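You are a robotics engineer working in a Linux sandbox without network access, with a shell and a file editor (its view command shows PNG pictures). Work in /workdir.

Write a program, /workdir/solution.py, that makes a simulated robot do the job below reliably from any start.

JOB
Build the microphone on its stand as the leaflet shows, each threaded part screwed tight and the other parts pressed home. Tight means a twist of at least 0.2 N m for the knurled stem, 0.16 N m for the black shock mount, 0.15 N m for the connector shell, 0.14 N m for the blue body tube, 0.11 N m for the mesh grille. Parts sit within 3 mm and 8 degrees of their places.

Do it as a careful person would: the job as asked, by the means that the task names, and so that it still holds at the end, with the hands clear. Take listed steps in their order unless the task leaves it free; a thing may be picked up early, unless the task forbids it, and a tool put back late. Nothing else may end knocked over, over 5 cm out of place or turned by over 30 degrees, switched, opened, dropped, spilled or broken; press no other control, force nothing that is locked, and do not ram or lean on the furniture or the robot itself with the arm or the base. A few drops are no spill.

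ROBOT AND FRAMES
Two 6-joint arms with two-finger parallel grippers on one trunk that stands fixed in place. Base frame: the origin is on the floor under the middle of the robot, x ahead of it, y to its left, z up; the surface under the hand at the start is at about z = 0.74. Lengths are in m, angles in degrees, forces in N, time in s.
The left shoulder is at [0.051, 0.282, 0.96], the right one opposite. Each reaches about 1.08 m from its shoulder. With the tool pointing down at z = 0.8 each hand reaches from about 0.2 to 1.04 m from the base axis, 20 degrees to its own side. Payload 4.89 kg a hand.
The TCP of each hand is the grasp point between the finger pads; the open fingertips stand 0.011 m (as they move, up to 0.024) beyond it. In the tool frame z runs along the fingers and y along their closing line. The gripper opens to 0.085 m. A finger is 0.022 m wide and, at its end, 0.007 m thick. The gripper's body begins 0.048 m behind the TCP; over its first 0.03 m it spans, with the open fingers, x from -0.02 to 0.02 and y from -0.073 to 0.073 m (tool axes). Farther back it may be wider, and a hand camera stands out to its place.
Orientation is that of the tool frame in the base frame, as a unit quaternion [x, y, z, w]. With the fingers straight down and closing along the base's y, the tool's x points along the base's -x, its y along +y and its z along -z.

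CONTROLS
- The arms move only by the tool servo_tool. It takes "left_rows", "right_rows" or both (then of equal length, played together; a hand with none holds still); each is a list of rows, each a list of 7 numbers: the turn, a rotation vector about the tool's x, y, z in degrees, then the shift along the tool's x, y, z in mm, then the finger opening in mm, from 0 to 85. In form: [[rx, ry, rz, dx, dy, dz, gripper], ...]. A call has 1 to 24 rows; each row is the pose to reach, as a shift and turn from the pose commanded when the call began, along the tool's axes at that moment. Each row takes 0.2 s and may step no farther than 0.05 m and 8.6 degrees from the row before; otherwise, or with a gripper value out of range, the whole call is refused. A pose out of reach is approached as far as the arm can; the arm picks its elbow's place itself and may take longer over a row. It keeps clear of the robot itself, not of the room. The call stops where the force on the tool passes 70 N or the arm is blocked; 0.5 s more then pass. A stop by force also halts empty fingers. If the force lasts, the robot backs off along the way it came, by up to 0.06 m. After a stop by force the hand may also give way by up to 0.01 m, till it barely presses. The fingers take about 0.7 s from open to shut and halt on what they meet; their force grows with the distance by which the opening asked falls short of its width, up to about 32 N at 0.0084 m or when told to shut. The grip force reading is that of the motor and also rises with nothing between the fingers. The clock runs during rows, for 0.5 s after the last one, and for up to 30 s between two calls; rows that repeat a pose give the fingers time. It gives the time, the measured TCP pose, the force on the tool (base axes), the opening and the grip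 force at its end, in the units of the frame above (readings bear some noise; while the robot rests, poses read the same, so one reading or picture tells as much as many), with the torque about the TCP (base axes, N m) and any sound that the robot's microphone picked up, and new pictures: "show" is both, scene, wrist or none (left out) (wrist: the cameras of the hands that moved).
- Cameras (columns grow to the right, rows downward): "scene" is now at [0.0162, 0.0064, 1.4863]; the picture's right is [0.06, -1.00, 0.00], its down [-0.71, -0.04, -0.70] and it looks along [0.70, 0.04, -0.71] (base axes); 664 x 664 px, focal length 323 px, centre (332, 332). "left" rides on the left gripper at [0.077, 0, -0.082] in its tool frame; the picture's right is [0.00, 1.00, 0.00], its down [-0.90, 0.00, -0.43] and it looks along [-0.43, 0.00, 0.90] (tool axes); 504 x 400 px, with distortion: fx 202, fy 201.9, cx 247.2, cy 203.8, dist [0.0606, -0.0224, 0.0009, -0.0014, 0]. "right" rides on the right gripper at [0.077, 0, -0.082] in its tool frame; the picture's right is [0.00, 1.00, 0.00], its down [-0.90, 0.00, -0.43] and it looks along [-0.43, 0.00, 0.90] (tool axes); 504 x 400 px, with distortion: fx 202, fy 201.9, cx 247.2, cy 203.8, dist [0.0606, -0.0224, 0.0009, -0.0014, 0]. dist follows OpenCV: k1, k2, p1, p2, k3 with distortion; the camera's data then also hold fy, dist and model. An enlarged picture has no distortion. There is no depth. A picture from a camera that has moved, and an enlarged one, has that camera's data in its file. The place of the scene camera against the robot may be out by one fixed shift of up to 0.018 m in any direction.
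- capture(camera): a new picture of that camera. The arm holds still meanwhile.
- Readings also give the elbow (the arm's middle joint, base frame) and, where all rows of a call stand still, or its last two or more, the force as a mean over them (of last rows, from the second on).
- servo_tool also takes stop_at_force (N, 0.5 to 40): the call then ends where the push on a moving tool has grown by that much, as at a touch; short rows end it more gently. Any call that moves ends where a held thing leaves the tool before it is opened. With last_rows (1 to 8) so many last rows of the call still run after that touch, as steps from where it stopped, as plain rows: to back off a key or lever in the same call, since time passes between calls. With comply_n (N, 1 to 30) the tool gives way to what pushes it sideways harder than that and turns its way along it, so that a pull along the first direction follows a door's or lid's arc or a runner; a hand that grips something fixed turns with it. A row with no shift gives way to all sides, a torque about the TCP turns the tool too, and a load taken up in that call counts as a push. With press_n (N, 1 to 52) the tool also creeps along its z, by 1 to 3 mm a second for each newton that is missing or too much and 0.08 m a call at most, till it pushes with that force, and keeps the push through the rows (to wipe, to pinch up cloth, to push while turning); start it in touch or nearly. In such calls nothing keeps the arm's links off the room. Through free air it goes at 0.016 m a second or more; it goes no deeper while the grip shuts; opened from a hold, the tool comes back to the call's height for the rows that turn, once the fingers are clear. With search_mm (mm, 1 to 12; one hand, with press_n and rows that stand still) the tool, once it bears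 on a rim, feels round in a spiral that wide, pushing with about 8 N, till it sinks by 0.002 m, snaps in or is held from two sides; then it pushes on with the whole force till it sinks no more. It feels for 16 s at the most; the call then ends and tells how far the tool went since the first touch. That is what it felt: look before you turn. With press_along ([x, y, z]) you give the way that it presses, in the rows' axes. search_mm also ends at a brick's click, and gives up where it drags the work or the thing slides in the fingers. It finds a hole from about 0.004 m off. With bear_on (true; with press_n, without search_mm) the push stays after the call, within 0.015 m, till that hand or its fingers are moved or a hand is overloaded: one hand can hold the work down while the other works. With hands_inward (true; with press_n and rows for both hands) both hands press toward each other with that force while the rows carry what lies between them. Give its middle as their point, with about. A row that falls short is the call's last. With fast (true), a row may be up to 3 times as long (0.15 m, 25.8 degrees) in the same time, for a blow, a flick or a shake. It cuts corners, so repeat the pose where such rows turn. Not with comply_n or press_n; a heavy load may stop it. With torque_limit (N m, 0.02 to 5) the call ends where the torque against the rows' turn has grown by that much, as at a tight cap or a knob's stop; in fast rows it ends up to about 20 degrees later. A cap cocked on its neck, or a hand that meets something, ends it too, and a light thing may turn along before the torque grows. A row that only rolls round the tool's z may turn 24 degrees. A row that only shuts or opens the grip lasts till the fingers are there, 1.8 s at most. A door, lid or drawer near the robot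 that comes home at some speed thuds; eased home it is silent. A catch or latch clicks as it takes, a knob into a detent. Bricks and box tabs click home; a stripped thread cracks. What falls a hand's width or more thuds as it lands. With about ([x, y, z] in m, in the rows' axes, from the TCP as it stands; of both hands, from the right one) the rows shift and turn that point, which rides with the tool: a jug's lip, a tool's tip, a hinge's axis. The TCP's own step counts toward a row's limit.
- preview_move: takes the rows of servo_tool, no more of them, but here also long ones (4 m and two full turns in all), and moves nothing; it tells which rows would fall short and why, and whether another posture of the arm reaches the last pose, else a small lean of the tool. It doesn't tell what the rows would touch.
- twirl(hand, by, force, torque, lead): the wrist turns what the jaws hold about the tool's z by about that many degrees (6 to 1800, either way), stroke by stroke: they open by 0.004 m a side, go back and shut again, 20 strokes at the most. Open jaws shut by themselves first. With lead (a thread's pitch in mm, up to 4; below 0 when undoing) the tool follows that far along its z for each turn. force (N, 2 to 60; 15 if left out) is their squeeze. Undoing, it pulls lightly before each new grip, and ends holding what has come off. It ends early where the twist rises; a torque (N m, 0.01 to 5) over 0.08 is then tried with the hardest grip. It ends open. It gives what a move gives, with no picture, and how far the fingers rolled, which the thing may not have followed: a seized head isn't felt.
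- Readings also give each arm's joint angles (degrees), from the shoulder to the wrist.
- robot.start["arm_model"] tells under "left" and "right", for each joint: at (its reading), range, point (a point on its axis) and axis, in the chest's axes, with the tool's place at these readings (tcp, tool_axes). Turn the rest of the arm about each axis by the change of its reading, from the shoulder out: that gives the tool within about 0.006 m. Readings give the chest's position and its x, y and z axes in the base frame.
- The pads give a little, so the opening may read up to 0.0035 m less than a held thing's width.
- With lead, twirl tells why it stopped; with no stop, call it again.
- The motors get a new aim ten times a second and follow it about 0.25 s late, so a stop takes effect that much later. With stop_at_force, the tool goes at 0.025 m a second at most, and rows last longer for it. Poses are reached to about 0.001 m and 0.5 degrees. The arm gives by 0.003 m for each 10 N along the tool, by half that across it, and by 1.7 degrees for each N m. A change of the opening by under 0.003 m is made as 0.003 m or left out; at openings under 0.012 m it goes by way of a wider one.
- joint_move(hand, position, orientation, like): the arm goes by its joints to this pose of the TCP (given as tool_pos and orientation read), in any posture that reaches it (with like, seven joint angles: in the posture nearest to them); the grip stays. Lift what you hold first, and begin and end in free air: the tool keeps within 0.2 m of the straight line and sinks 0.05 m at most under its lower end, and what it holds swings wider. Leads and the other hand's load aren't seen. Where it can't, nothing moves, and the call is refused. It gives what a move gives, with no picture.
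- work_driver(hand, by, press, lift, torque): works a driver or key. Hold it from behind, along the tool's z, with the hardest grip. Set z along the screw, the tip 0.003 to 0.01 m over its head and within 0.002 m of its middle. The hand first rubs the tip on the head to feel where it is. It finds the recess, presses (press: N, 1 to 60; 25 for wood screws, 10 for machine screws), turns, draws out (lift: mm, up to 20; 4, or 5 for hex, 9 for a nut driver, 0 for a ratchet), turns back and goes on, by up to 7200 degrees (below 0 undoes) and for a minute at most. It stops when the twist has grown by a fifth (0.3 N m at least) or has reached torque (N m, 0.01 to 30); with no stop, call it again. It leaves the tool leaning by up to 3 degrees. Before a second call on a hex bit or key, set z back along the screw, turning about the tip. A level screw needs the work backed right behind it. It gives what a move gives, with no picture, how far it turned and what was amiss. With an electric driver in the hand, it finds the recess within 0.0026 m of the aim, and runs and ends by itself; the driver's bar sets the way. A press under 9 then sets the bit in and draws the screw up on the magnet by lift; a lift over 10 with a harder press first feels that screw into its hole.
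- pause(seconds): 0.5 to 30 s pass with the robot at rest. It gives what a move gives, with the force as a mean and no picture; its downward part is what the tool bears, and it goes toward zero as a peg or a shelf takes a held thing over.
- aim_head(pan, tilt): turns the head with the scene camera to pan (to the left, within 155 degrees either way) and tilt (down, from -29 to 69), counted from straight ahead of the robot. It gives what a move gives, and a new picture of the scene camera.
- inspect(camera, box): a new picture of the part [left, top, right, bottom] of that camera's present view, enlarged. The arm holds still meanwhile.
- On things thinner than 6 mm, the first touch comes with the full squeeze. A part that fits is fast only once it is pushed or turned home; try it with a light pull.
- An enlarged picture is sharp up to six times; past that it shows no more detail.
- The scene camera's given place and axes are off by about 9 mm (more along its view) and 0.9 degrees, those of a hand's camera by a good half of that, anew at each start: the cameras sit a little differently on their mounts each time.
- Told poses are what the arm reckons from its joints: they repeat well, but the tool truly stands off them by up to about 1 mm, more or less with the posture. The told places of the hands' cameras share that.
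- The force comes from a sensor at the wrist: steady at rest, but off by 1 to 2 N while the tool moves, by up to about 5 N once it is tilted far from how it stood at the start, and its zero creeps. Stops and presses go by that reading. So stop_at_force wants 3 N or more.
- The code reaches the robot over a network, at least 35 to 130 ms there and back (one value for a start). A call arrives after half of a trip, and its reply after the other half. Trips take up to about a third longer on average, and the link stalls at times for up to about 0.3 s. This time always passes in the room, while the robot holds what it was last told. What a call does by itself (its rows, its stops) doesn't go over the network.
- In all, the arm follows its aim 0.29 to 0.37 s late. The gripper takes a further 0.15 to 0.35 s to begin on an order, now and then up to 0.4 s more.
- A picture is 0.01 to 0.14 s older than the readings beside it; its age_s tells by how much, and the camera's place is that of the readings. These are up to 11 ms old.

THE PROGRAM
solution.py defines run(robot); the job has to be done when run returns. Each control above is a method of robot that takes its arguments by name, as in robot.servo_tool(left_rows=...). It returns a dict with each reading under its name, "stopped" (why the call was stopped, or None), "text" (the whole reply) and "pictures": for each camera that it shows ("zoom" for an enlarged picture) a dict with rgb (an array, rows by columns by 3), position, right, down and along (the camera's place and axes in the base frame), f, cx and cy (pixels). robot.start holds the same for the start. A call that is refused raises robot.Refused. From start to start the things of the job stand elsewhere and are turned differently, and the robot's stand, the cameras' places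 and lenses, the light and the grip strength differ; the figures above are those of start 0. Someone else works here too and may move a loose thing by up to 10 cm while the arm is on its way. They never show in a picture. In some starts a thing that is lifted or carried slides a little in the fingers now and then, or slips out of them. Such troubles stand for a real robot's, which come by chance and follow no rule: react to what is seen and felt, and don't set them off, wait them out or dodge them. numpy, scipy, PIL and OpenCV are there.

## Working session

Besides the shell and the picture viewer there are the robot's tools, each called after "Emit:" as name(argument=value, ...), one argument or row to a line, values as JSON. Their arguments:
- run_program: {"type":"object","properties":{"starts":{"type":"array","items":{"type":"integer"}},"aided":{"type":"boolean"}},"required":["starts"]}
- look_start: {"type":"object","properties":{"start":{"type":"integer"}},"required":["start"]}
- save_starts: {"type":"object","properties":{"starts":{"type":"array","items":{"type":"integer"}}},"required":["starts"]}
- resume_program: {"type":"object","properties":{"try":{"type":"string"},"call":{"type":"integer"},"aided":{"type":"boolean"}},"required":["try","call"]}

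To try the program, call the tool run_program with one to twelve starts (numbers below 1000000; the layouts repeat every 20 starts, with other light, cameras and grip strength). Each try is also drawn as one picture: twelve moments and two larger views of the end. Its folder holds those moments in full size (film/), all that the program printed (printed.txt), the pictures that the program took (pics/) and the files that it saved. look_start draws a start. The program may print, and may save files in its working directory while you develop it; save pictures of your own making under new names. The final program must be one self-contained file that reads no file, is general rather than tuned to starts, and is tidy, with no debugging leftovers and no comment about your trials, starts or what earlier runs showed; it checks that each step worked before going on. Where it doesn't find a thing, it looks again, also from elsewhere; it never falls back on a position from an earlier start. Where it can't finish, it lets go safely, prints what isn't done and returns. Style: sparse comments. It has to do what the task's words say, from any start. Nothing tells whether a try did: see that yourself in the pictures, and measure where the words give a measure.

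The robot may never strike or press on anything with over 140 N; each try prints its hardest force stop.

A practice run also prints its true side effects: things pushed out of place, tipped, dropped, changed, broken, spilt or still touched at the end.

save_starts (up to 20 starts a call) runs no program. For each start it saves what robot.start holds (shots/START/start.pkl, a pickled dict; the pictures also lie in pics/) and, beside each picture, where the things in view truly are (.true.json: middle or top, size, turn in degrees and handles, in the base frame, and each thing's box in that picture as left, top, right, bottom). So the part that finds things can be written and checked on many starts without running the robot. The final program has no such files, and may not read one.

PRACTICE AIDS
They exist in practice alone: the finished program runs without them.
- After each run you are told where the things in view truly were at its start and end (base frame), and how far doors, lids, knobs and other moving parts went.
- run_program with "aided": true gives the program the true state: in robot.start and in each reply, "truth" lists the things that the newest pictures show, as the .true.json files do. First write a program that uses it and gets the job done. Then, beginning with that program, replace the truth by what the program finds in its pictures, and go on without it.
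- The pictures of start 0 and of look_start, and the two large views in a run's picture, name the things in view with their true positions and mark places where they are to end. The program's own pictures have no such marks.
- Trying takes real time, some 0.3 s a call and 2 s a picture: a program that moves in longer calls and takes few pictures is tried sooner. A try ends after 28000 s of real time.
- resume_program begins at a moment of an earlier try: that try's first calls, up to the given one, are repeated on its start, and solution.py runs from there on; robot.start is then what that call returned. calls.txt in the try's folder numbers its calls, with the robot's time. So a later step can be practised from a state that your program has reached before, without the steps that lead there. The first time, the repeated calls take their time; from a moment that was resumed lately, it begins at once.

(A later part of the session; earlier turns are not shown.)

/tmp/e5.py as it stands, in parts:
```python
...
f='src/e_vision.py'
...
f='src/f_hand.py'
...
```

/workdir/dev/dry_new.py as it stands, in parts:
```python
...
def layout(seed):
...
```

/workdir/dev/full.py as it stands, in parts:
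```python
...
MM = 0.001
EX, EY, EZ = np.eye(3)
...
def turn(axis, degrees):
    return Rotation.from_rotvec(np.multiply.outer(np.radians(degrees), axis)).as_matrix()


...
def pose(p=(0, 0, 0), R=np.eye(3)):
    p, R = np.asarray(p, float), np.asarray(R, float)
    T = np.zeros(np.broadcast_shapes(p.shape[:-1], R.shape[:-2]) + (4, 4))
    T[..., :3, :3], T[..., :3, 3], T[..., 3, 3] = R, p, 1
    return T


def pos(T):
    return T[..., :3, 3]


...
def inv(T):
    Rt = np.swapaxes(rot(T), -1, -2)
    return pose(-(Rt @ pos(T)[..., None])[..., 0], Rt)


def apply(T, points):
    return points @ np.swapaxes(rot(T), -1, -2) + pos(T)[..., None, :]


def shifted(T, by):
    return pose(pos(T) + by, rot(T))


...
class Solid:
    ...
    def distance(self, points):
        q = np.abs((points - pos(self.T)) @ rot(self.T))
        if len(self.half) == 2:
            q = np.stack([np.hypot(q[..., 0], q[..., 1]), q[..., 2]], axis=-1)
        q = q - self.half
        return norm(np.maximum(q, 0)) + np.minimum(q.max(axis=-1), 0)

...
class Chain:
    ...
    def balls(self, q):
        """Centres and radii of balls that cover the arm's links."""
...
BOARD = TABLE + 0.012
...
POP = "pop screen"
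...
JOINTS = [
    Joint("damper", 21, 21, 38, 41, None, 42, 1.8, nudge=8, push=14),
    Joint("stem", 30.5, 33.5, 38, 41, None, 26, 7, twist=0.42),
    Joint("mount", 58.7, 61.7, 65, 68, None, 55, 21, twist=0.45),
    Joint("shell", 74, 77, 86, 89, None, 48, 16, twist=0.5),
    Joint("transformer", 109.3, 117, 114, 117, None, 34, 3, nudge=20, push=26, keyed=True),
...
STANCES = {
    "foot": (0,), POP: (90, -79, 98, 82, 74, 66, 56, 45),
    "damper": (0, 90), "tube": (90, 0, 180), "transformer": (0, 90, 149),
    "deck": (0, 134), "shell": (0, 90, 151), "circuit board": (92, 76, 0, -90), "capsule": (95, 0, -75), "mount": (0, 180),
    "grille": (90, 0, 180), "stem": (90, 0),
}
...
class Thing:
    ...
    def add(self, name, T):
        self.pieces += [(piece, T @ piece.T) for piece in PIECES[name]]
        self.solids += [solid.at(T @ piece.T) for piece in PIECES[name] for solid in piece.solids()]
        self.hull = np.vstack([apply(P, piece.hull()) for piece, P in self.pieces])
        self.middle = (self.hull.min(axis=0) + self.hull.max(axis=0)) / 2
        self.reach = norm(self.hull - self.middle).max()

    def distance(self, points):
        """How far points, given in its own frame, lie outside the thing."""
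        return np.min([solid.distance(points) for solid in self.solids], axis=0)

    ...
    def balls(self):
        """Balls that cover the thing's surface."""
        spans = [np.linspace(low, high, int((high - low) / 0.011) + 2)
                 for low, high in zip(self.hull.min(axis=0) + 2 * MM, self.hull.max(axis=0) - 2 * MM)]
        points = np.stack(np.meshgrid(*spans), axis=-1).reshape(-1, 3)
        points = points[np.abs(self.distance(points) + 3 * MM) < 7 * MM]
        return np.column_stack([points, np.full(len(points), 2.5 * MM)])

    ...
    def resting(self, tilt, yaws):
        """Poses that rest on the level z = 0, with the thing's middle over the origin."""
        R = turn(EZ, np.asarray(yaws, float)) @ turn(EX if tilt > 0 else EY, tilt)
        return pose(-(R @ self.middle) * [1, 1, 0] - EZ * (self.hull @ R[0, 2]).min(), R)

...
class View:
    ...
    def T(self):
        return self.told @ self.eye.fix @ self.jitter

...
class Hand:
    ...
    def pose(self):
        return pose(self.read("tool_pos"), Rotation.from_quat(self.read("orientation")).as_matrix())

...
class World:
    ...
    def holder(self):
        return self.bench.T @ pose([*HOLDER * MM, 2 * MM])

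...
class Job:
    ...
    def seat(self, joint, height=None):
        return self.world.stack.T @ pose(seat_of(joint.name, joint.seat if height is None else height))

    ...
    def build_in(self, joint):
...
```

View /workdir/runs/071_start608/film.png

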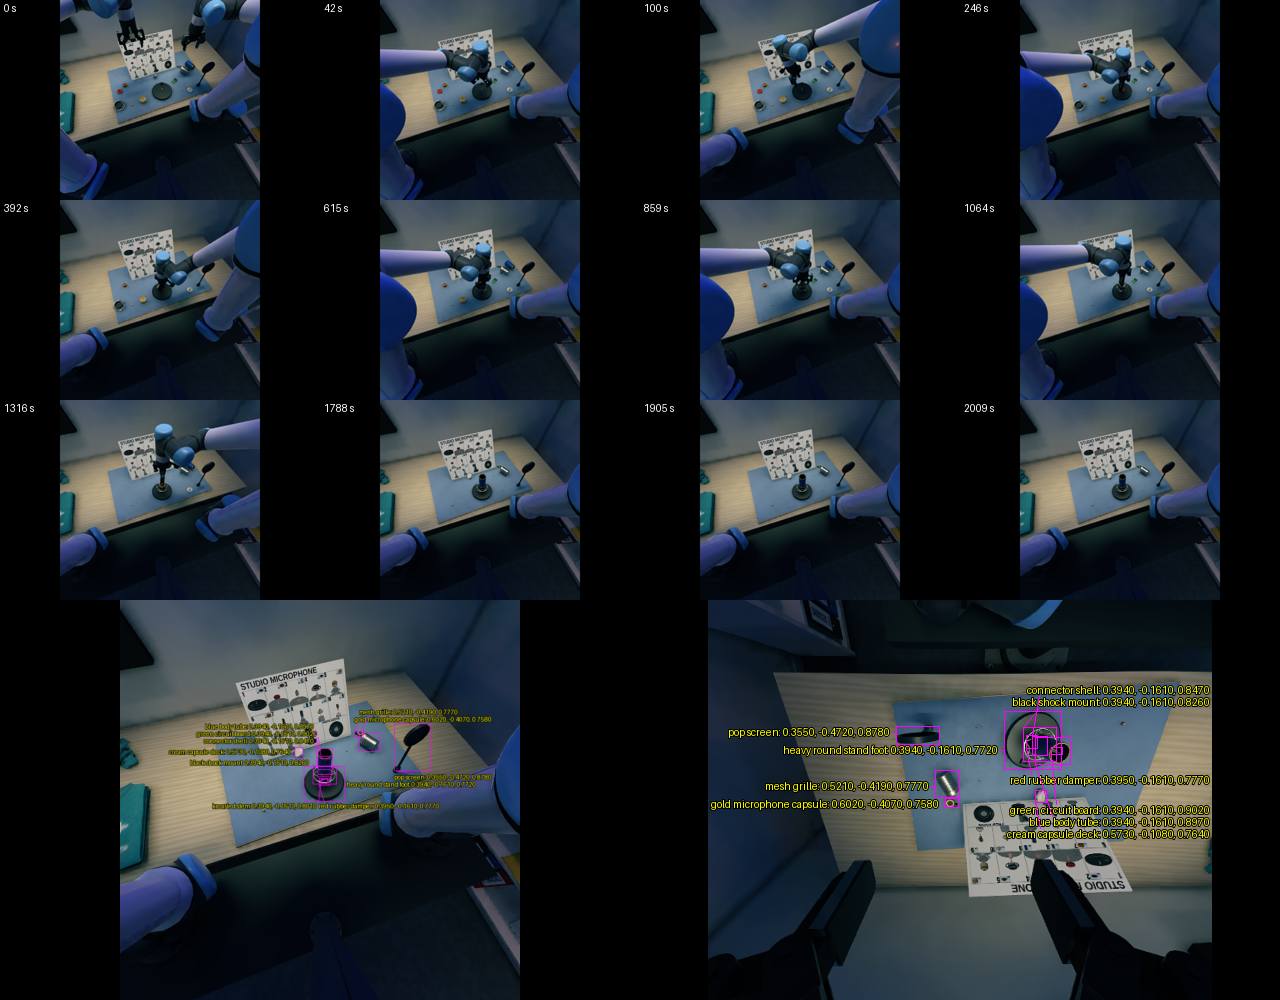

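```bash
cd /workdir; cat src/h_plan.py; ls runs/071_start608 runs/071_start608/film; ls runs/071_start608/pics | tail -30
```

```text
# ---------------------------------------------------------------- choosing grasps and places

# The ways to hold a part: the line along which the fingers close (None: any way across its axis),
# the width there, and the heights at which they may touch, in mm.
GRIPS = {
    "damper": [(None, 42, (4.6,))],
    "stem": [(None, 26, (14, 21)), (EZ, 38, (19,))],
    "mount": [(None, 55, (26,))],
    "shell": [(None, 48, (20,))],
    "transformer": [(None, 34, (9,))],
    "circuit board": [(EX, 30, (14, 24, 34, 44)), (EY, 2, (43,)), (EZ, 49, (24.5,))],
    "tube": [(None, 47.8, (25, 40, 55, 70))],
    "deck": [(None, 22, (14,)), (None, 44, (7,))],
    "capsule": [(EX, 32, (26,)), (EY, 10, (26,)), (EZ, 42, (21,)),
                *((turn(EY, angle) @ EX, 32, (26,)) for angle in (-40, -20, 20, 40))],
    "grille": [(None, 50.3, (22, 36, 50, 62)), (EZ, 71.5, (35.75,))],
    POP: [(EX, 9.5, (115, 140))],
}

# Where on the pad the part may lie: to the side and behind the fingertip in mm, and the cost of that.
PADS = [(0, 14, 0), (0, 8, 0.3), (0, 4, 0.8), (6, 5, 1), (-6, 5, 1), (8.5, 2.5, 1.6), (-8.5, 2.5, 1.6)]
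APPROACH = 0.045
STEEPEST = 72
GOOD = 5

Grasp = namedtuple("Grasp", "T width opening cost")
Move = namedtuple("Move", "cost hand thing grasp goal")


def grasps(thing):
    """Batches of tool poses in the thing's frame that leave it untouched but for the pads, with their costs."""
    for lean in (16, 26, 35, 75) if thing.name == POP else ():
        yield from grasps_from_above(thing, lean)
    for line, width, heights in GRIPS[thing.name]:
        lines = turn(EZ, np.arange(0, 360, 15.0))[:, 0] if line is None else [line, -line]
        R = np.concatenate([swing(EY, y) @ turn(EY, np.arange(0, 360, 10.0)) for y in lines])
        R = R[angle_between(R[:, :, 2] @ rot(thing.T).T, -EZ) < STEEPEST]
        for height in heights:
            for x, depth, cost in PADS:
                T = pose(EZ * height * MM - R @ [x * MM, 0, fingertip(width * MM) - depth * MM], R)
                balls = np.vstack([finger_balls((width + 3) * MM), hand_balls(width * MM)])
                free = (thing.distance(apply(T, balls[:, :3])) - balls[:, 3]).min(axis=-1) > 0.5 * MM
                slant = np.abs(axis_of(thing.T @ T[free], 1)[:, 2])
                yield T[free], width * MM, cost + 4 * slant + abs(height * MM - thing.middle[2]) / 0.03 + (line is EZ)


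def grasps_from_above(thing, lean=16):
    joint = next(joint for joint in JOINTS if joint.name == thing.name)
    # The round parts have sixteen flat sides. Held by two of them, they don't spin in the fingers.
    spins = np.arange(11.25, 360, 22.5) if joint.line is None else np.array([0, 180.0])
    T = pose(EZ * (joint.tips * MM + fingertip(joint.width * MM)), turn(EZ, spins) @ DOWN)
    if thing.name == POP:
        # The hand leans, so that its camera sees past the ring to the blade.
        pads = pose([0, 0, fingertip(joint.width * MM) - 0.017])
        T = T @ pads @ pose(R=turn(EY, -lean)) @ inv(pads)
    return [(T, joint.width * MM, np.zeros(len(T)))]


def seating_grasps(thing):
    """The grasps by which a part can go straight to its seat. The pop screen can't stand, so it may also be lying."""
    if thing.tilt < 20:
        return grasps_from_above(thing)
    batches = grasps(thing) if thing.name == POP else []
    return [(T[ok], width, costs[ok] + lean_cost(T[ok])) for T, width, costs in batches
            for ok in [(angle_between(axis_of(T), -EZ) < 65) & (axis_of(T, 0)[:, 2] < 0)]]


def passable(hand, poses, width, spare, ignore, margin=12 * MM):
    """Which of the tool poses the hand can go to, grip at and rise from."""
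    ok, opening = np.arange(len(poses)), min(width + spare, WIDEST)
    for move, gape in ((poses, opening), (poses, width), (poses @ pose([0, 0, -APPROACH]), opening),
                       (poses @ pose([0, 0, -APPROACH / 2]), opening), (shifted(poses, EZ * 0.03), width),
                       (shifted(poses, EZ * 0.065), width)):
        if len(ok):
            ok = ok[hand.clearance(move[ok], gape, ignore, margin) > 0]
    return ok


def lean_cost(T):
    return (angle_between(axis_of(T), -EZ) / 45) ** 2


def feasible(hand, thing, batches, ignore=()):
    """The grasps that the hand can take the thing by, the best first."""
    found = []
    for T, width, costs in batches:
        tools, left = thing.T @ T, np.arange(len(T))
        costs = costs + lean_cost(tools) + 0.2 * hand.effort(tools) + 2 * hand.distrust(tools)
        for spare, margin, dearer in ((0.006, 2 * MM, 3), (0.006, 12 * MM, 1), (0.012, 12 * MM, 0)):
            ok = left[passable(hand, tools[left], width, spare, (thing, *ignore), margin)]
            found += [Grasp(T[i], width, min(width + spare, WIDEST), costs[i] + dearer) for i in ok]
            left = ok
    best = {grasp.T.tobytes(): grasp for grasp in found}
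    return sorted(best.values(), key=lambda grasp: grasp.cost)


def free_spots(world, thing, avoid=None, count=10):
    """Places on the board with room for a hand all round, near the thing and the stand, and their costs."""
    spots = apply(world.bench.T, grid(*(BOARD_HALF - 0.035 - thing.reach / 2), 0.02))
    room = np.min([world.distance(spots + EZ * z, (thing,)) - radius
                   for z, radius in ((0.01, 0.045 + thing.reach / 2), (0.1, 0.1), (0.2, 0.14))], axis=0)
    costs = 25 * np.maximum(-room, 0) + norm(spots - thing.centre()) + 0.5 * norm(spots - pos(world.stack.T))
    costs[world.distance(spots + EZ * 0.01, (thing,)) < min(thing.reach, 0.05) + 0.008] = np.inf
    if avoid is not None:
        costs[norm(spots - avoid) < norm(thing.centre() - avoid) + 0.04] = np.inf
    chosen = []
    while len(chosen) < count and np.isfinite(costs.min()):
        chosen.append((spots[costs.argmin()], costs.min()))
        costs[norm(spots - chosen[-1][0]) < 0.07] = np.inf
    return chosen


def fit_to_rest(rest, options):
    """Those of the grasps with which a thing can be set down in a pose, the best first."""
    usable = [grasp._replace(cost=grasp.cost + lean_cost(rest @ grasp.T)) for grasp in options
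              if angle_between(axis_of(rest @ grasp.T), -EZ) < STEEPEST
              and apply(rest @ grasp.T, finger_corners(grasp.width))[:, 2].min() > 0.7 * MM]
    balls = {width: hand_balls(width + 0.012) for width in {grasp.width for grasp in usable}}
    usable = [grasp for grasp in usable
              if np.all(apply(rest @ grasp.T, balls[grasp.width][:, :3])[:, 2] > balls[grasp.width][:, 3] + 3 * MM)]
    return sorted(usable, key=lambda grasp: grasp.cost)


def goals_for(world, thing, tilt, avoid=None):
    """Poses to put a thing down in, and their costs, which are high where it couldn't be taken on from there."""
    rests, spots, now = thing.resting(tilt, np.arange(0, 360, 20)), free_spots(world, thing, avoid), thing.T
    # A part that is laid down may be let go from just over the board, which allows a deeper grasp.
    drop = EZ * 3 * MM * bool(tilt)
    goals = np.array([shifted(rest, spot + drop) for spot, _ in spots for rest in rests]).reshape(-1, 4, 4)
    thing.T = rests[0]
    onward = [Grasp(T, width, width, cost) for batch, width, costs in (grasps if tilt else grasps_from_above)(thing)
              for T, cost in zip(batch, costs)]
    thing.T = now
    if tilt:
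        onward = fit_to_rest(thing.resting(0, [0])[0], fit_to_rest(rests[0], onward))
    prospects = np.full(len(goals), 9.0)
    for grasp in onward[:12] if tilt else onward[::len(onward) // 2]:
        for hand in world.hands:
            left = np.flatnonzero(prospects > grasp.cost - onward[0].cost)
            ok = passable(hand, goals[left] @ grasp.T, grasp.width, 0.02, (thing,), 0.02)
            prospects[left[ok]] = grasp.cost - onward[0].cost
    points = apply(goals, thing.balls[::3, :3])
    overhangs = np.any(np.abs(apply(inv(world.bench.T), points)[..., :2]) > BOARD_HALF, axis=(1, 2))
    prospects[overhangs | (world.distance(points, (thing,)).min(axis=1) < 0.008)] = np.inf
    return goals, prospects + np.repeat([cost for _, cost in spots], len(rests))


def plan_move(hand, thing, options, goals, costs):
    """The best way to bring a thing to one of the goals with one of the grasps."""
    best = None
    ranked = fit_to_rest(shifted(goals[0], -EZ * BOARD), options) if len(goals) else []
    for grasp in ranked[:10] + ranked[10:130:4]:
        left = np.flatnonzero(grasp.cost + costs < (best.cost - 0.3 if best else np.inf))
        ok = left[passable(hand, goals[left] @ grasp.T, grasp.width, 0.012, (thing,))]
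        if len(ok):
            turns = np.abs(hand.chain.inverse(goals[ok] @ grasp.T)[0] - hand.chain.inverse(thing.T @ grasp.T)[0])
            i = ok[np.argmin(costs[ok] + turns.max(axis=-1) / 360 + hand.distrust(goals[ok] @ grasp.T))]
            best = Move(grasp.cost + costs[i], hand, thing, grasp, goals[i])
    return best


def stopovers(thing):
    """The tilts to put a part down in if it can't be stood up. One that can't lie rights itself from half way."""
    if thing.name == POP:
        return [90 if abs(axis_of(thing.T, 1)[2]) > 0.5 else -79]
    return [tilt for tilt in STANCES[thing.name] if abs(tilt - 90) < 10] or [40] if thing.tilt > 45 else []


def best_move(world, thing, avoid=None):
    """The best way to stand a thing up at a free spot, or else to lay it where it can be stood up."""
    options = [(hand, feasible(hand, thing, grasps(thing))) for hand in world.hands_for(thing.centre(), thing.seen_by)]
    moves = []
    for tilt in [0] * (thing.name != POP) + stopovers(thing) if any(found for _, found in options) else []:
        goals, costs = goals_for(world, thing, tilt, avoid)
        costs += (3.5 + 3 * thing.moves) * bool(tilt)
        moves += [plan_move(hand, thing, found, goals, costs + 0.5 * rank) for rank, (hand, found) in enumerate(options)]
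        if any(move and move.cost < GOOD for move in moves):
            break
    return min(filter(None, moves), key=lambda move: move.cost, default=None)


def clearing_move(world, point, spare):
    """A move that takes one of the parts nearest to a point away from it."""
    loose = [thing for thing in world.known((spare, world.stack)) if thing.name != POP]
    for thing in sorted(loose, key=lambda thing: norm(thing.centre() - point) - thing.reach + 0.05 * thing.moves)[:3]:
        if norm(thing.centre() - point) - thing.reach < 0.16 and (move := best_move(world, thing, point)):
            return move
    return None


def move_without(world, part, other):
    T, other.T = other.T, None
    move, other.T = best_move(world, part), T
    return move


def freeing_move(world, part):
    """A move of the part itself, or of a neighbour if that makes it much easier."""
    move, pop = best_move(world, part), world.things[POP]
    if move and move.cost < 2 * GOOD:
        return move
    other = clearing_move(world, part.centre(), part)
    after = other and move_without(world, part, other.thing)
    if move:
        return other if after and after.cost < move.cost - 2 else move
    if not after and pop is not part and pop.T is not None and move_without(world, part, pop):
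        return best_move(world, pop, part.centre()) or other
    return other
runs/071_start608:
calls.txt
film
film.png
pics
printed.txt
solution.py

runs/071_start608/film:
00_0s.png
01_42s.png
02_100s.png
03_246s.png
04_392s.png
05_615s.png
06_859s.png
07_1064s.png
08_1316s.png
09_1788s.png
10_1905s.png
11_2009s.png
942_zoom.json
942_zoom.png
943_zoom.json
943_zoom.png
944_zoom.json
944_zoom.png
945_zoom.json
945_zoom.png
948_zoom.json
948_zoom.png
952_zoom.json
952_zoom.png
954_scene.json
954_scene.png
955_zoom.json
955_zoom.png
956_zoom.json
956_zoom.png
957_zoom.json
957_zoom.png
958_zoom.json
958_zoom.png
959_zoom.json
959_zoom.png
960_zoom.json
960_zoom.png
963_zoom.json
963_zoom.png
967_zoom.json
967_zoom.png
```

```bash
cd /workdir; python - <<'EOF'
import cv2,numpy as np
d='runs/071_start608/pics/'
ims=[cv2.resize(cv2.imread(d+f'{n}_zoom.png'),(630,500)) for n in (963,967)]
cv2.imwrite('/tmp/v.png',np.hstack(ims))
EOF
cat dev/dry_plate.py; cat dev/mock.py; sed -n '40,80p' dev/dry.py; cat src/c_shapes.py | sed -n 1,124p | grep -n "class Solid" -A22
```

```text
"""Dry run with the next part lying on the foot's plate."""
from dry_new import *
for a in sys.argv[1:]:
    j=layout(int(a)); out=dry.out=[]; t0=time.time(); W=j.world; rng=np.random.default_rng(int(a)); k=int(a)%10; J=JOINTS[k]; th=W.things[J.name]; th.T=None
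    for Q in JOINTS[:k]: W.stack.add(Q.name,inv(W.stack.T)@j.seat(Q)); del W.things[Q.name]
    for _ in range(3000):
        tilt=rng.choice(STANCES[J.name]); 
        if J.name=='mount': tilt=0
        T=shifted(th.resting(tilt,[rng.uniform(0,360)])[0],pos(W.stack.T)+turn(EZ,rng.uniform(0,360))@[rng.uniform(.03,.072),0,.021])
        P=apply(T,th.balls[:,:3])
        if W.distance(P[P[:,2]>BOARD+.026]).min()>.002: th.T=T; break
    head='%s %d r%.0f bearing %.0f x%.0f'%(J.name,tilt,norm((th.centre()-pos(W.stack.T))[:2])/MM,heading(th.centre()-pos(W.stack.T)),pos(W.stack.T)[0]/MM)
    try: j.build_in(J); out.append('OK')
    except Exception as e:
        out.append('FAIL %r %s'%(e,[f.name for f in traceback.extract_tb(e.__traceback__)[2:]]))
    print(a,head,' '.join(out),'%.0fs'%(time.time()-t0),flush=True)
from vt import *
KEYS={'foot':'foot','damper':'damper','stem':'stem','mount':'mount','shell':'shell','transformer':'transformer','circuit board':'circuit','tube':'tube','deck':'deck','capsule':'gold','grille':'grille','pop screen':'pop','bench':'work board'}
def named(things): return {k:t for k,v in KEYS.items() for t in things if v in t['name']}
class Mock:
    def __init__(s,n): s.start=pickle.load(open(f'/workdir/shots/{n}/start.pkl','rb'))
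def mock(n):
    W=World(Mock(n)); T={}
    for f in glob.glob(f'/workdir/shots/{n}/pics/*.true.json'): T.update(named(json.load(open(f))['things']))
    for s in SETS:
        if s%20==n: T={**{k:v for k,v in pickle.load(open(f'/workdir/data/{s}.pkl','rb'))[1].items() if v},**T}
    for k,o in OLD.items():
        if k not in T and o in T: T[k]=T[o]
    W.bench.T=pose([*T['bench']['centre'][:2],BOARD],turn(EZ,T['bench']['yaw']))
    for k,th in W.things.items():
        if k=='pop screen': th.T=W.bench.T@pose([*HOLDER*MM,.002]); continue
        if k not in T: print('  no truth',k); continue
        t=T[k]; tilt=STANCES[k][0]
        yaw=t['yaw']+(90 if k in('stem','tube','grille') else 0)
        th.T=shifted(th.resting(tilt,[yaw])[0],[*t['centre'][:2],BOARD])
        if t['tilt']==76: th.T=shifted(th.resting(76,[yaw])[0],[*t['centre'][:2],TABLE])
    for h in W.hands: h.aim=h.home
    return W,T
if __name__=='__main__':
  for n in map(int,sys.argv[1:]):
    W,T=mock(n); line=[]; t0=time.time()
    for k in 'damper,stem,mount,shell,transformer,circuit board,tube,deck,capsule,grille'.split(','):
        th=W.things[k]
        if th.T is None: continue
        res='NONE'
        for i,h in enumerate(W.hands_for(th.centre())):
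            opts=feasible(h,th,grasps(th))
            if th.tilt<5 and any(angle_between(axis_of(g.T),-EZ)<1 for g in opts): res='top'; break
            p=plan_move(h,th,0,opts)
            if p: res='up%d/%d'%(angle_between(axis_of(th.T@p[0].T),-EZ),p[0].cost*10); break
            p=plan_move(h,th,STANCES[k][0],opts)
            if p: res='MOVE%d'%(p[0].cost*10); break
        if res!='top': line.append(k[:4]+' '+res+"'"*i)
        del W.things[k]; W.stack.add(k,pose([0,0,{'damper':20,'stem':30,'mount':58,'shell':73,'transformer':108,'circuit board':124,'tube':101,'deck':182,'capsule':202,'grille':181}[k]*MM]))
    print(n,' | '.join(line),'%.0fs'%(time.time()-t0),flush=True)
def topview(W,spots=(),title=''):
    im=np.full((330,480,3),255,np.uint8); B=inv(W.bench.T); px=lambda P:((apply(B,P)[:,:2]*[1,-1]+[.48,.33])*500).astype(np.int32)
    cv2.polylines(im,[px(apply(W.bench.T,np.array([[x*.4,y*.265,0] for x,y in((1,1),(1,-1),(-1,-1),(-1,1))])))],1,(0,0,0))
    for p,T in W.bench.placed()[1:]: cv2.polylines(im,[cv2.convexHull(px(apply(T,p.hull())))],1,(120,120,120))
    for th in W.known():
        cv2.fillPoly(im,[cv2.convexHull(px(apply(th.T,th.hull)))],(170,200,255) if th.tilt>10 else (200,200,200))
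        a=px(apply(th.T,np.array([[0,0,0],[0,0,th.hull[:,2].max()]]))); cv2.arrowedLine(im,tuple(a[0]),tuple(a[1]),(255,0,0)); cv2.putText(im,th.name[:4],tuple(a[0]),0,.35,(0,0,0))
    for u in px(np.array(spots)) if len(spots) else (): cv2.circle(im,tuple(u),3,(0,160,0),-1)
    for h in W.hands:
        u=px((h.chain.base*h.chain.mirror)[None])[0]; cv2.circle(im,(int(u[0]),325),4,(0,0,255),-1)
    cv2.putText(im,title,(3,12),0,.45,(0,0,0)); return im
    _co(j,m)
Job.carry_out=co
def build(n,seed=0):
    W,T=mock(n); r=Dry(n); W.robot=r; rng=np.random.default_rng(seed*100+n)
    for h in W.hands:
        h.robot=r; r.hands[h.name]=h; h.reply=r.servo_tool(**{h.name+'_rows':[[0]*6+[85]]})
    for th in W.things.values():
        if th.T is None:
            th.T=pose([0,0,5]); th.T=shifted(th.resting(STANCES[th.name][0],[rng.uniform(0,360)])[0],W.bench.T[:3,:3]@[.33,-.1,0]+pos(W.bench.T))
        elif seed and th.name not in('foot','pop screen'):
            c=pose(th.centre()); th.T=shifted(c@pose(R=turn(EZ,rng.normal(0,8)))@inv(c)@th.T,rng.normal(0,.002,3)*[1,1,0])
    j=Job(r); j.world=W; return j
if __name__=='__main__':
  for a in sys.argv[1:]:
    n,seed=int(a)%20,int(a)//20; j=build(n,seed); out=[]; t0=time.time()
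    try:
        for joint in JOINTS:
            j.secure(); j.build_in(joint)
    except Trouble as e:
        import traceback; out.append('FAIL %s: %s %s'%(joint.name,e,[f.name for f in traceback.extract_tb(e.__traceback__)[2:]]))
    print(a,' '.join(out),'%.0fs %d rows'%(time.time()-t0,j.world.robot.rows),flush=True)
```

View /tmp/v.png

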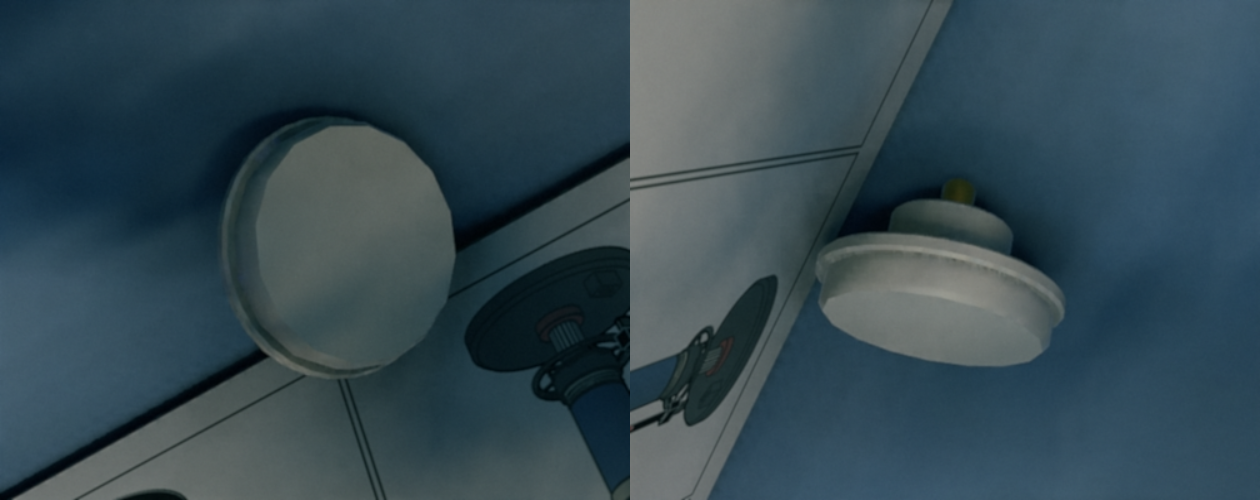

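```bash
cd /workdir; cat dev/dry_new.py; cat src/c_shapes.py; cat src/b_arm.py | sed -n 1,75p; grep -n "class Thing" -A75 src/e_vision.py
```

```text
"""Dry run of the planner on random layouts."""
import dry,full,sys,time,traceback
from dry import *
LEFT=('damper','transformer','shell','mount','stem')
def layout(seed):
    j=build(seed%20); W=j.world; rng=np.random.default_rng(seed)
    W.bench.T=pose([rng.choice([rng.uniform(.52,.72),rng.uniform(.52,.87)]),rng.uniform(-.165,.06),BOARD],turn(EZ,-90+rng.uniform(-4,4))); B=W.bench.T
    for th in W.things.values(): th.T=None
    W.things[POP].T=W.holder()
    W.stack.T=B@pose([rng.uniform(-.08,.07),rng.uniform(-.2,-.04),0],turn(EZ,rng.uniform(0,360)))
    for k in rng.permutation([k for k in W.things if k not in('foot',POP)]):
        th=W.things[k]
        while True:
            x=rng.uniform(-.37,.09 if k in('damper','stem') else -.01 if k=='transformer' else -.06 if k=='shell' else -.18) if k in LEFT else rng.uniform(.1 if k!='circuit board' else .01,.385)
            y=max(rng.uniform(-.3,.06),rng.uniform(-.26,-.24) if k!='mount' else -.235)
            T=B@shifted(th.resting(STANCES[k][0],[rng.uniform(0,360)])[0],[x,y,0]); P=apply(T,th.balls[:,:3])
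            if W.distance(P).min()>rng.choice([.012,.025]): th.T=T; break
    return j
if __name__=='__main__':
  for a in sys.argv[1:]:
    j=layout(int(a)); out=dry.out=[]; t0=time.time(); W=j.world
    head='b%.0f,%.0f f%.0f,%.0f'%(*pos(W.bench.T)[:2]/MM,*pos(W.stack.T)[:2]/MM)
    try:
        for joint in JOINTS: j.secure(); j.build_in(joint)
    except Exception as e:
        out.append('FAIL %s: %r %s'%(joint.name,e,[f.name for f in traceback.extract_tb(e.__traceback__)[2:]]))
    print(a,head,' '.join(out),'%.0fs'%(time.time()-t0),flush=True)
# ---------------------------------------------------------------- what things look like

class Lathe:
    """A turned piece, given by the diameters and heights of its profile in mm."""

    def __init__(self, colour, *profile, T=np.eye(4)):
        self.colour, self.T = colour, T
        self.r, self.z = (np.array(profile, float) * [0.5 * MM, MM]).T
        self.flat = np.diff(self.z) == 0
        self.slope = np.diff(self.r) / np.where(self.flat, 1, np.diff(self.z))
        self.middle = np.array([0, 0, (self.z.min() + self.z.max()) / 2])
        self.reach = np.hypot(self.r.max(), np.ptp(self.z) / 2)

    def hit(self, eye, rays):
        """The multiple of each ray at which it first meets the piece."""
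        r0, r1, z0, z1, k = self.r[:-1], self.r[1:], self.z[:-1], self.z[1:], self.slope
        dz, dd, de = rays[:, 2:], np.sum(rays[:, :2] ** 2, 1, keepdims=True), rays[:, :2] @ eye[:2, None]
        a, b = r0 + k * (eye[2] - z0), k * dz
        A, B, C = dd - b * b, de - a * b, eye[:2] @ eye[:2] - a * a
        with np.errstate(all="ignore"):
            t = (z0 - eye[2]) / dz
            rho = np.sqrt(eye[:2] @ eye[:2] + 2 * t * de + t * t * dd)
            best = np.where(self.flat & (t > 0) & ((rho - r0) * (rho - r1) <= 0), t, np.inf)
            for sign in (-1, 1):
                t = (-B + sign * np.sqrt(B * B - A * C)) / A
                z = eye[2] + t * dz
                best = np.where(~self.flat & (t > 0) & (t < best) & ((z - z0) * (z - z1) <= 0), t, best)
        return best.min(axis=1)

    def edges(self, eye, spacing):
        """Points on the rims and the outline, with the direction of the edge at each."""
        out = []
        for r, z in sorted(set(zip(self.r, self.z))):
            n = max(8, int(2 * np.pi * r / spacing))
            ring = turn(EZ, np.arange(n) * 360 / n)
            if r > 0:
                out.append(np.hstack([ring[:, :, 0] * r + EZ * z, ring[:, :, 1]]))
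        for i in np.flatnonzero(~self.flat):
            c = (self.r[i] + self.slope[i] * (eye[2] - self.z[i])) / max(norm(eye[:2]), 1e-9)
            for sign in (-1, 1) if abs(c) < 1 else ():
                way = turn(EZ, heading(eye) + sign * np.degrees(np.arccos(c)))[:, 0]
                out.append(segment(*(way * self.r[j] + EZ * self.z[j] for j in (i, i + 1)), spacing))
        return np.vstack(out)

    def solids(self):
        rims = [(self.r[i:i + 2].max(), *self.z[i:i + 2]) for i in np.flatnonzero(np.diff(self.z) > 0)]
        return [Solid(pose([0, 0, (low + high) / 2]), [r, (high - low) / 2])
                for r, low, high in rims or [(self.r.max(), self.z[0] - MM, self.z[0] + MM)]]

    def hull(self):
        ring = turn(EZ, np.arange(0, 360, 15))[:, :, 0]
        return (ring[:, None] * self.r[:, None] + EZ * self.z[:, None]).reshape(-1, 3)


class Box:
    """A block, given by its size and its middle in mm."""

    def __init__(self, colour, size, middle=(0, 0, 0), T=np.eye(4)):
        self.colour, self.T = colour, T
        self.half, self.middle = np.array(size) * MM / 2, np.array(middle) * MM
        self.reach = norm(self.half)

    def hit(self, eye, rays):
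        with np.errstate(all="ignore"):
            a, b = ((self.middle + sign * self.half - eye) / rays for sign in (-1, 1))
        near, far = np.minimum(a, b).max(axis=1), np.maximum(a, b).min(axis=1)
        return np.where((near <= far) & (near > 0), near, np.inf)

    def edges(self, eye, spacing):
        corners = self.hull()
        return np.vstack([segment(corners[i], corners[i | bit], spacing)
                          for i in range(8) for bit in (1, 2, 4) if not i & bit])

    def solids(self):
        return [Solid(pose(self.middle), self.half)]

    def hull(self):
        return self.middle + self.half * [(x, y, z) for x in (-1, 1) for y in (-1, 1) for z in (-1, 1)]


class Line:
    """An upright line on a cylinder, given by its diameter, bearing and ends in mm."""

    def __init__(self, diameter, bearing, *heights):
        self.ends = [turn(EZ, bearing) @ [diameter / 2 * MM, 0, z * MM] for z in heights]

    def edges(self, eye, spacing):
        return segment(*self.ends, spacing)


def segment(a, b, spacing):
    n = int(norm(b - a) / spacing + 0.3)
    s = (np.arange(n)[:, None] + 0.5) / max(n, 1)
    return np.hstack([a + s * (b - a), np.tile(unit(b - a), (n, 1))])


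def rod(colour, diameter, bottom, top, x=0, y=0):
    return Lathe(colour, (0, bottom), (diameter, bottom), (diameter, top), (0, top), T=pose([x * MM, y * MM, 0]))


def facing(z):
    """The frame of a disc that stands on edge at a height in mm, with its faces along y."""
    return pose([0, 0, z * MM], turn(EX, -90))


def slotted(colour, size, slot, middle):
    """Four walls round an upright slot."""
    (a, b, h), (c, d), (x, y, z) = size, slot, middle
    return ([Box(colour, (a, (b - d) / 2, h), (x, y + s * (b + d) / 4, z)) for s in (-1, 1)]
            + [Box(colour, ((a - c) / 2, d, h), (x + s * (a + c) / 4, y, z)) for s in (-1, 1)])


def first_hit(placed, eye, rays):
    """For rays from an eye, the multiple at which each first meets one of the placed pieces, and which."""
    best, which = np.full(len(rays), np.inf), np.full(len(rays), -1)
    ways = unit(rays)
    for i, (piece, T) in enumerate(placed):
        to = pos(T) + rot(T) @ piece.middle - eye
        near = np.flatnonzero(to @ to - (ways @ to) ** 2 < piece.reach ** 2)
        if len(near):
            t = piece.hit((eye - pos(T)) @ rot(T), rays[near] @ rot(T))
            which[near[t < best[near]]] = i
            best[near] = np.minimum(best[near], t)
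    return best, which
# ---------------------------------------------------------------- the robot's body

CAMERA = pose([0.077, 0, -0.082], turn(EY, -25.45) @ turn(EZ, 90))
WIDEST = 0.085
PARKED = np.array([0.38, 0.4, 1.33])
HAND_OUTLINE = np.array([(0, 0, 0, 30), (0, 40, -5, 28), (0, -40, -5, 28), (0, 45, -60, 42), (0, -45, -60, 42),
                         (0, 0, -105, 62), (0, 0, -170, 48), (82, 0, -101, 28)]) * MM


def fingertip(opening):
    """How far the fingertips stand beyond the TCP."""
    return np.sqrt(0.057 ** 2 - (opening / 2 - 0.0058) ** 2) - 0.0327


def ball_row(a, b, radius, count):
    return [(*(np.array(a) + s * np.subtract(b, a)), radius) for s in np.linspace(0, 1, count)]


def finger_corners(opening):
    return np.array([(x, side * (opening / 2 + y), fingertip(opening))
                     for x in (-11 * MM, 11 * MM) for y in (0, 7.5 * MM) for side in (-1, 1)])


def finger_pieces(opening):
    half, tip = opening / 2 / MM, fingertip(opening) / MM
    return [Box("black", (26, 18, 70), (0, side * (half + 8), tip - 34)) for side in (-1, 1)]


def finger_balls(opening):
    half, tip, balls = opening / 2 / MM, fingertip(opening) / MM, []
    for side in (-1, 1):
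        for x in (-7.5, 0, 7.5):
            balls += ball_row((x, side * (half + 3.7), tip - 3.7), (x, side * (half + 3.7), tip - 34), 3.7, 6)
        for x in (-3.5, 3.5):
            balls += ball_row((x, side * (half + 9), tip - 11), (x, side * (half + 9), tip - 34), 5, 4)
    return np.array(balls) * MM


def hand_balls(opening):
    half, tip, balls = opening / 2 / MM, fingertip(opening) / MM, []
    for side in (-1, 1):
        for x in (-7, 7):
            balls += ball_row((x, side * (half + 8), tip - 45), (x, side * (half + 22), tip - 51), 10, 2)
            balls += ball_row((x, side * (half + 22), tip - 51), (x, side * 61, -80), 11, 4)[1:]
        for x in (-10, 10):
            balls += ball_row((x, side * (half + 7), tip - 48), (x, side * 14, -78), 10, 4)
        balls += ball_row((0, side * 12, -68), (0, side * 22, -88), 22, 2)
    balls += ball_row((0, 0, -128), (0, 0, -190), 43, 4)
    balls += [(82, 0, -101, 26), (55, 0, -113, 14), (-42, 0, -97, 22), (-42, 0, -112, 22)]
    return np.array(balls) * MM


class Chain:
    """Kinematics of one arm with its elbow up; the right arm is the mirror image of the left."""

    def __init__(self, model, chest):
        point, axis = np.array(model["point"]), np.array(model["axis"])
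        self.mirror = np.array([1, np.sign(point[0, 1]), 1])
        self.base = (point[0] + chest) * self.mirror
        self.limits = np.delete(np.array(model["range"]), 2, axis=0)
        across = axis[1]
        flat = lambda v: norm(v - across * (v @ across))
        self.upper, self.fore = flat(point[3] - point[1]), flat(point[4] - point[3])
        self.offset = abs((point[5] - point[0]) @ across)
        self.link = abs((point[6] - point[5]) @ axis[5])
        self.tool = abs((np.array(model["tcp"]) - point[5]) @ axis[6])

    def inverse(self, T):
        """Joint angles for poses, and how far they stay from limits and singularities, in degrees."""
        x, z = axis_of(T, 0) * self.mirror, axis_of(T) * self.mirror
        w = pos(T) * self.mirror - self.tool * z - self.base
        r = np.maximum(norm(w[..., :2]), self.offset + 1e-6)
        pan = np.arctan2(w[..., 1], w[..., 0]) + np.arcsin(self.offset / r)
        e, n = self._plane(pan)
        dip = np.arctan2(-np.sum(z * e, -1), -z[..., 2])
9:class Thing:
10-    """The pieces of a rigid thing, and its pose where that is known."""
11-
12-    def __init__(self, name):
13-        self.name, self.T, self.hint, self.seen_by, self.moves = name, None, None, None, 0
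14-        self.pieces, self.solids, self.refuted = [], [], []
15-        self.round = all(isinstance(p, Lathe) and np.allclose(p.T, np.eye(4)) for p in PIECES[name])
16-        self.add(name, np.eye(4))
17-
18-    def add(self, name, T):
19-        self.pieces += [(piece, T @ piece.T) for piece in PIECES[name]]
20-        self.solids += [solid.at(T @ piece.T) for piece in PIECES[name] for solid in piece.solids()]
21-        self.hull = np.vstack([apply(P, piece.hull()) for piece, P in self.pieces])
22-        self.middle = (self.hull.min(axis=0) + self.hull.max(axis=0)) / 2
23-        self.reach = norm(self.hull - self.middle).max()
24-
25-    def distance(self, points):
26-        """How far points, given in its own frame, lie outside the thing."""
27-        return np.min([solid.distance(points) for solid in self.solids], axis=0)
28-
29-    @cached_property
30-    def balls(self):
31-        """Balls that cover the thing's surface."""
32-        spans = [np.linspace(low, high, int((high - low) / 0.011) + 2)
33-                 for low, high in zip(self.hull.min(axis=0) + 2 * MM, self.hull.max(axis=0) - 2 * MM)]
34-        points = np.stack(np.meshgrid(*spans), axis=-1).reshape(-1, 3)
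35-        points = points[np.abs(self.distance(points) + 3 * MM) < 7 * MM]
36-        return np.column_stack([points, np.full(len(points), 2.5 * MM)])
37-
38-    def lose(self, why="is not where it was"):
39-        self.refuted.append(self.centre())
40-        self.T = None
41-        raise Trouble(f"the {self.name} {why}")
42-
43-    def placed(self, T=None):
44-        T = self.T if T is None else T
45-        return [(piece, T @ P) for piece, P in self.pieces]
46-
47-    def centre(self, T=None):
48-        return apply(self.T if T is None else T, self.middle[None])[..., 0, :]
49-
50-    @property
51-    def tilt(self):
52-        return angle_between(axis_of(self.T), EZ)
53-
54-    def resting(self, tilt, yaws):
55-        """Poses that rest on the level z = 0, with the thing's middle over the origin."""
56-        R = turn(EZ, np.asarray(yaws, float)) @ turn(EX if tilt > 0 else EY, tilt)
57-        return pose(-(R @ self.middle) * [1, 1, 0] - EZ * (self.hull @ R[0, 2]).min(), R)
58-
59-    def stances(self, tilts, step):
60-        spans = [360 if tilt % 180 or self.name == "foot" else 1 if self.round else 180 for tilt in tilts]
61-        return np.concatenate([self.resting(tilt, np.arange(0, span, step)) for tilt, span in zip(tilts, spans)])
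62-
63-
64-class Eye:
65-    """A camera, with the pose by which it truly sits off its given place, and how it sees the mat's colour."""
66-
67-    def __init__(self):
68-        self.fix, self.mat = np.eye(4), None
69-
70-
71-class View:
72-    """An undistorted picture, and the pieces of the robot that stand in it."""
73-
74-    def __init__(self, picture, eye, blockers=()):
75-        axes = np.column_stack([picture[key] for key in ("right", "down", "along")])
76-        self.told = pose(picture["position"], Rotation.from_matrix(axes).as_matrix())
77-        self.eye, self.blockers, self.jitter = eye, list(blockers), np.eye(4)
78-        self.f, self.c = picture["f"], np.array([picture["cx"], picture["cy"]]) - 0.5
79-        self.rgb = cv2.GaussianBlur(np.asarray(picture["rgb"], np.float32), (0, 0), 1.1)
80-        self.size = np.array(self.rgb.shape[1::-1])
81-        self.slopes = [cv2.Scharr(image, -1, *way, scale=1 / 32) for image in
82-                       (self.rgb, cv2.GaussianBlur(self.rgb, (0, 0), 3.5)) for way in ((1, 0), (0, 1))]
83-        self.noise = max(np.median(norm(self.slopes[0][::3, ::3])), 0.25)
84-        self._lines, self._maps = None, {}
```

```bash
cd /workdir; cat > dev/dry_leaf.py <<'EOF'
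"""Dry run with the next part fallen against the leaflet (0-999), the foot's rim (1000-1999) or on the plate (2000-)."""
from dry_new import *
def case(a):
    j=layout(a); W=j.world; rng=np.random.default_rng(a); k=a%10 if a!=608 else 7; J=JOINTS[k]; th=W.things[J.name]; th.T=None
    if a==608:
        W.bench.T=pose([.528,-.162,BOARD],turn(EZ,-87)); W.stack.T=pose([.394,-.161,BOARD],turn(EZ,72)); W.things[POP].T=W.holder()
        W.things['capsule'].T=shifted(W.things['capsule'].resting(95,[-19])[0],[.602,-.407,BOARD]); W.things['grille'].T=shifted(W.things['grille'].resting(90,[212])[0],[.521,-.419,BOARD])
    for Q in JOINTS[:k]: W.stack.add(Q.name,inv(W.stack.T)@j.seat(Q)); del W.things[Q.name]
    for _ in range(30000):
        tilt=rng.choice(STANCES[J.name])
        if J.name=='mount': tilt=0
        R=th.resting(tilt,[rng.uniform(0,360)])[0]
        if a==608: tilt=134; T=shifted(th.resting(134,[-35+180*int(os.environ.get('FLIP',0))])[0],[.573,-.108,BOARD]); break
        if a<1000: T=W.bench.T@shifted(R,[rng.uniform(-.2,.2),rng.uniform(.01,.06),0])
        elif a<2000: T=shifted(R,pos(W.stack.T)+turn(EZ,rng.uniform(0,360))@[rng.uniform(.09,.13),0,0])
        else: T=shifted(R,pos(W.stack.T)+turn(EZ,rng.uniform(0,360))@[rng.uniform(.02,.065),0,.021])
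        P=apply(T,th.hull); P=np.vstack([P,apply(T,th.balls[:,:3])])
        if a>=2000: P=P[P[:,2]>BOARD+.024]
        if 0<W.distance(P).min()<.003: break
    th.T=T; return j,J,th,tilt
import os
if __name__=='__main__':
  for a in map(int,sys.argv[1:]):
    j,J,th,tilt=case(a); out=dry.out=[]; t0=time.time(); W=j.world
    head='%s %d x%.0f'%(J.name,tilt,pos(W.bench.T)[0]/MM)
    try: j.build_in(J); out.append('OK')
    except Exception as e:
        out.append('FAIL %r %s'%(e,[f.name for f in traceback.extract_tb(e.__traceback__)[2:]][-2:]))
    print(a,head,' '.join(out),'%.0fs'%(time.time()-t0),flush=True)
EOF
cd dev; export OMP_NUM_THREADS=1; (timeout 200 python dry_leaf.py 608 $(seq 0 19) > /tmp/l1.txt 2>&1 &  (FLIP=1 timeout 200 python dry_leaf.py 608 $(seq 1000 1009) $(seq 2003 2009) $(seq 2013 2019) > /tmp/l2.txt 2>&1); wait); cut -c1-170 /tmp/l1.txt /tmp/l2.txt
```

```text
608 deck 134 x528 FAIL Trouble('no hand can get at the deck') ['prepare', 'next_move'] 6s
0 damper 90 x647 damp^l(3.9 40>49 w42) OK 6s
1 stem 0 x622 stem~l(0.7 0>0 w26) OK 7s
2 mount 0 x572 OK 1s
3 shell 0 x537 OK 1s
4 transformer 149 x699 tran~r(10.4 0>59 w34) tran^l(3.3 49>40 w34) OK 9s
5 circuit board -90 x681 FAIL Trouble('no hand can get at the circuit board') ['prepare', 'next_move'] 1s
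6 tube 0 x640 OK 2s
7 deck 134 x834 deck~r(7.9 44>50 w44) deck^r(1.5 29>9 w22) OK 12s
8 capsule 95 x585 caps~l(5.7 4>4 w32) caps^l(3.6 45>49 w32) OK 12s
9 grille 180 x694 gril~l(7.7 19>70 w50) gril^l(2.2 40>49 w50) OK 30s
10 damper 90 x593 damp~r(6.7 14>14 w42) damp^r(3.8 49>40 w42) OK 9s
11 stem 90 x695 stem~r(4.2 0>0 w26) stem^r(2.5 40>49 w26) OK 12s
12 mount 0 x570 OK 1s
13 shell 151 x693 shel~l(7.1 27>48 w48) shel^r(2.2 49>40 w48) OK 13s
14 transformer 0 x686 tran~r(1.6 0>0 w34) OK 4s
15 circuit board 76 x659 circ^r(3.1 36>39 w30) OK 5s
16 tube 90 x671 tube^l(2.7 49>39 w47) OK 22s
17 deck 134 x689 deck~r(10.8 24>70 w44) deck^r(1.5 29>9 w22) OK 15s
18 capsule -75 x771 FAIL Trouble('no hand can get at the capsule') ['prepare', 'next_move'] 5s
19 grille 0 x604 OK 2s
608 deck 134 x528 FAIL Trouble('no hand can get at the deck') ['prepare', 'next_move'] 6s
1000 damper 0 x731 OK 1s
1001 stem 90 x525 stem~l(4.8 0>0 w26) stem^l(2.5 39>50 w26) OK 14s
1002 mount 0 x645 OK 1s
1003 shell 151 x558 shel~r(7.0 32>33 w48) shel^l(2.3 49>40 w48) OK 12s
1004 transformer 0 x520 OK 2s
1005 circuit board 92 x846 circ^r(4.1 41>50 w30) OK 5s
1006 tube 0 x730 OK 2s
1007 deck 0 x806 OK 2s
1008 capsule 0 x805 caps~l(1.2 0>0 w10) OK 9s
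1009 grille 180 x531 FAIL Trouble('no hand can get at the grille') ['prepare', 'next_move'] 32s
2003 shell 151 x828 shel~l(5.5 30>30 w48) shel^r(2.3 40>49 w48) OK 10s
2004 transformer 90 x622 circ^l(4.1 41>50 w30) deck~r(1.1 9>10 w22) FAIL Trouble('no hand can get at the transformer') ['prepare', 'next_move'] 31s
2005 circuit board 92 x689 caps~l(4.9 4>4 w32) FAIL Trouble('no hand can get at the circuit board') ['prepare', 'next_move'] 19s
2006 tube 90 x694 tube^r(5.4 42>49 w47) OK 8s
2007 deck 0 x672 FAIL Trouble('no hand can get at the deck') ['prepare', 'next_move'] 4s
```

Emit:
save_starts(
  starts=[608],
)

```text
shots/608: start.pkl, pics/000_scene.true.json, pics/000_right.true.json, pics/000_left.true.json
```

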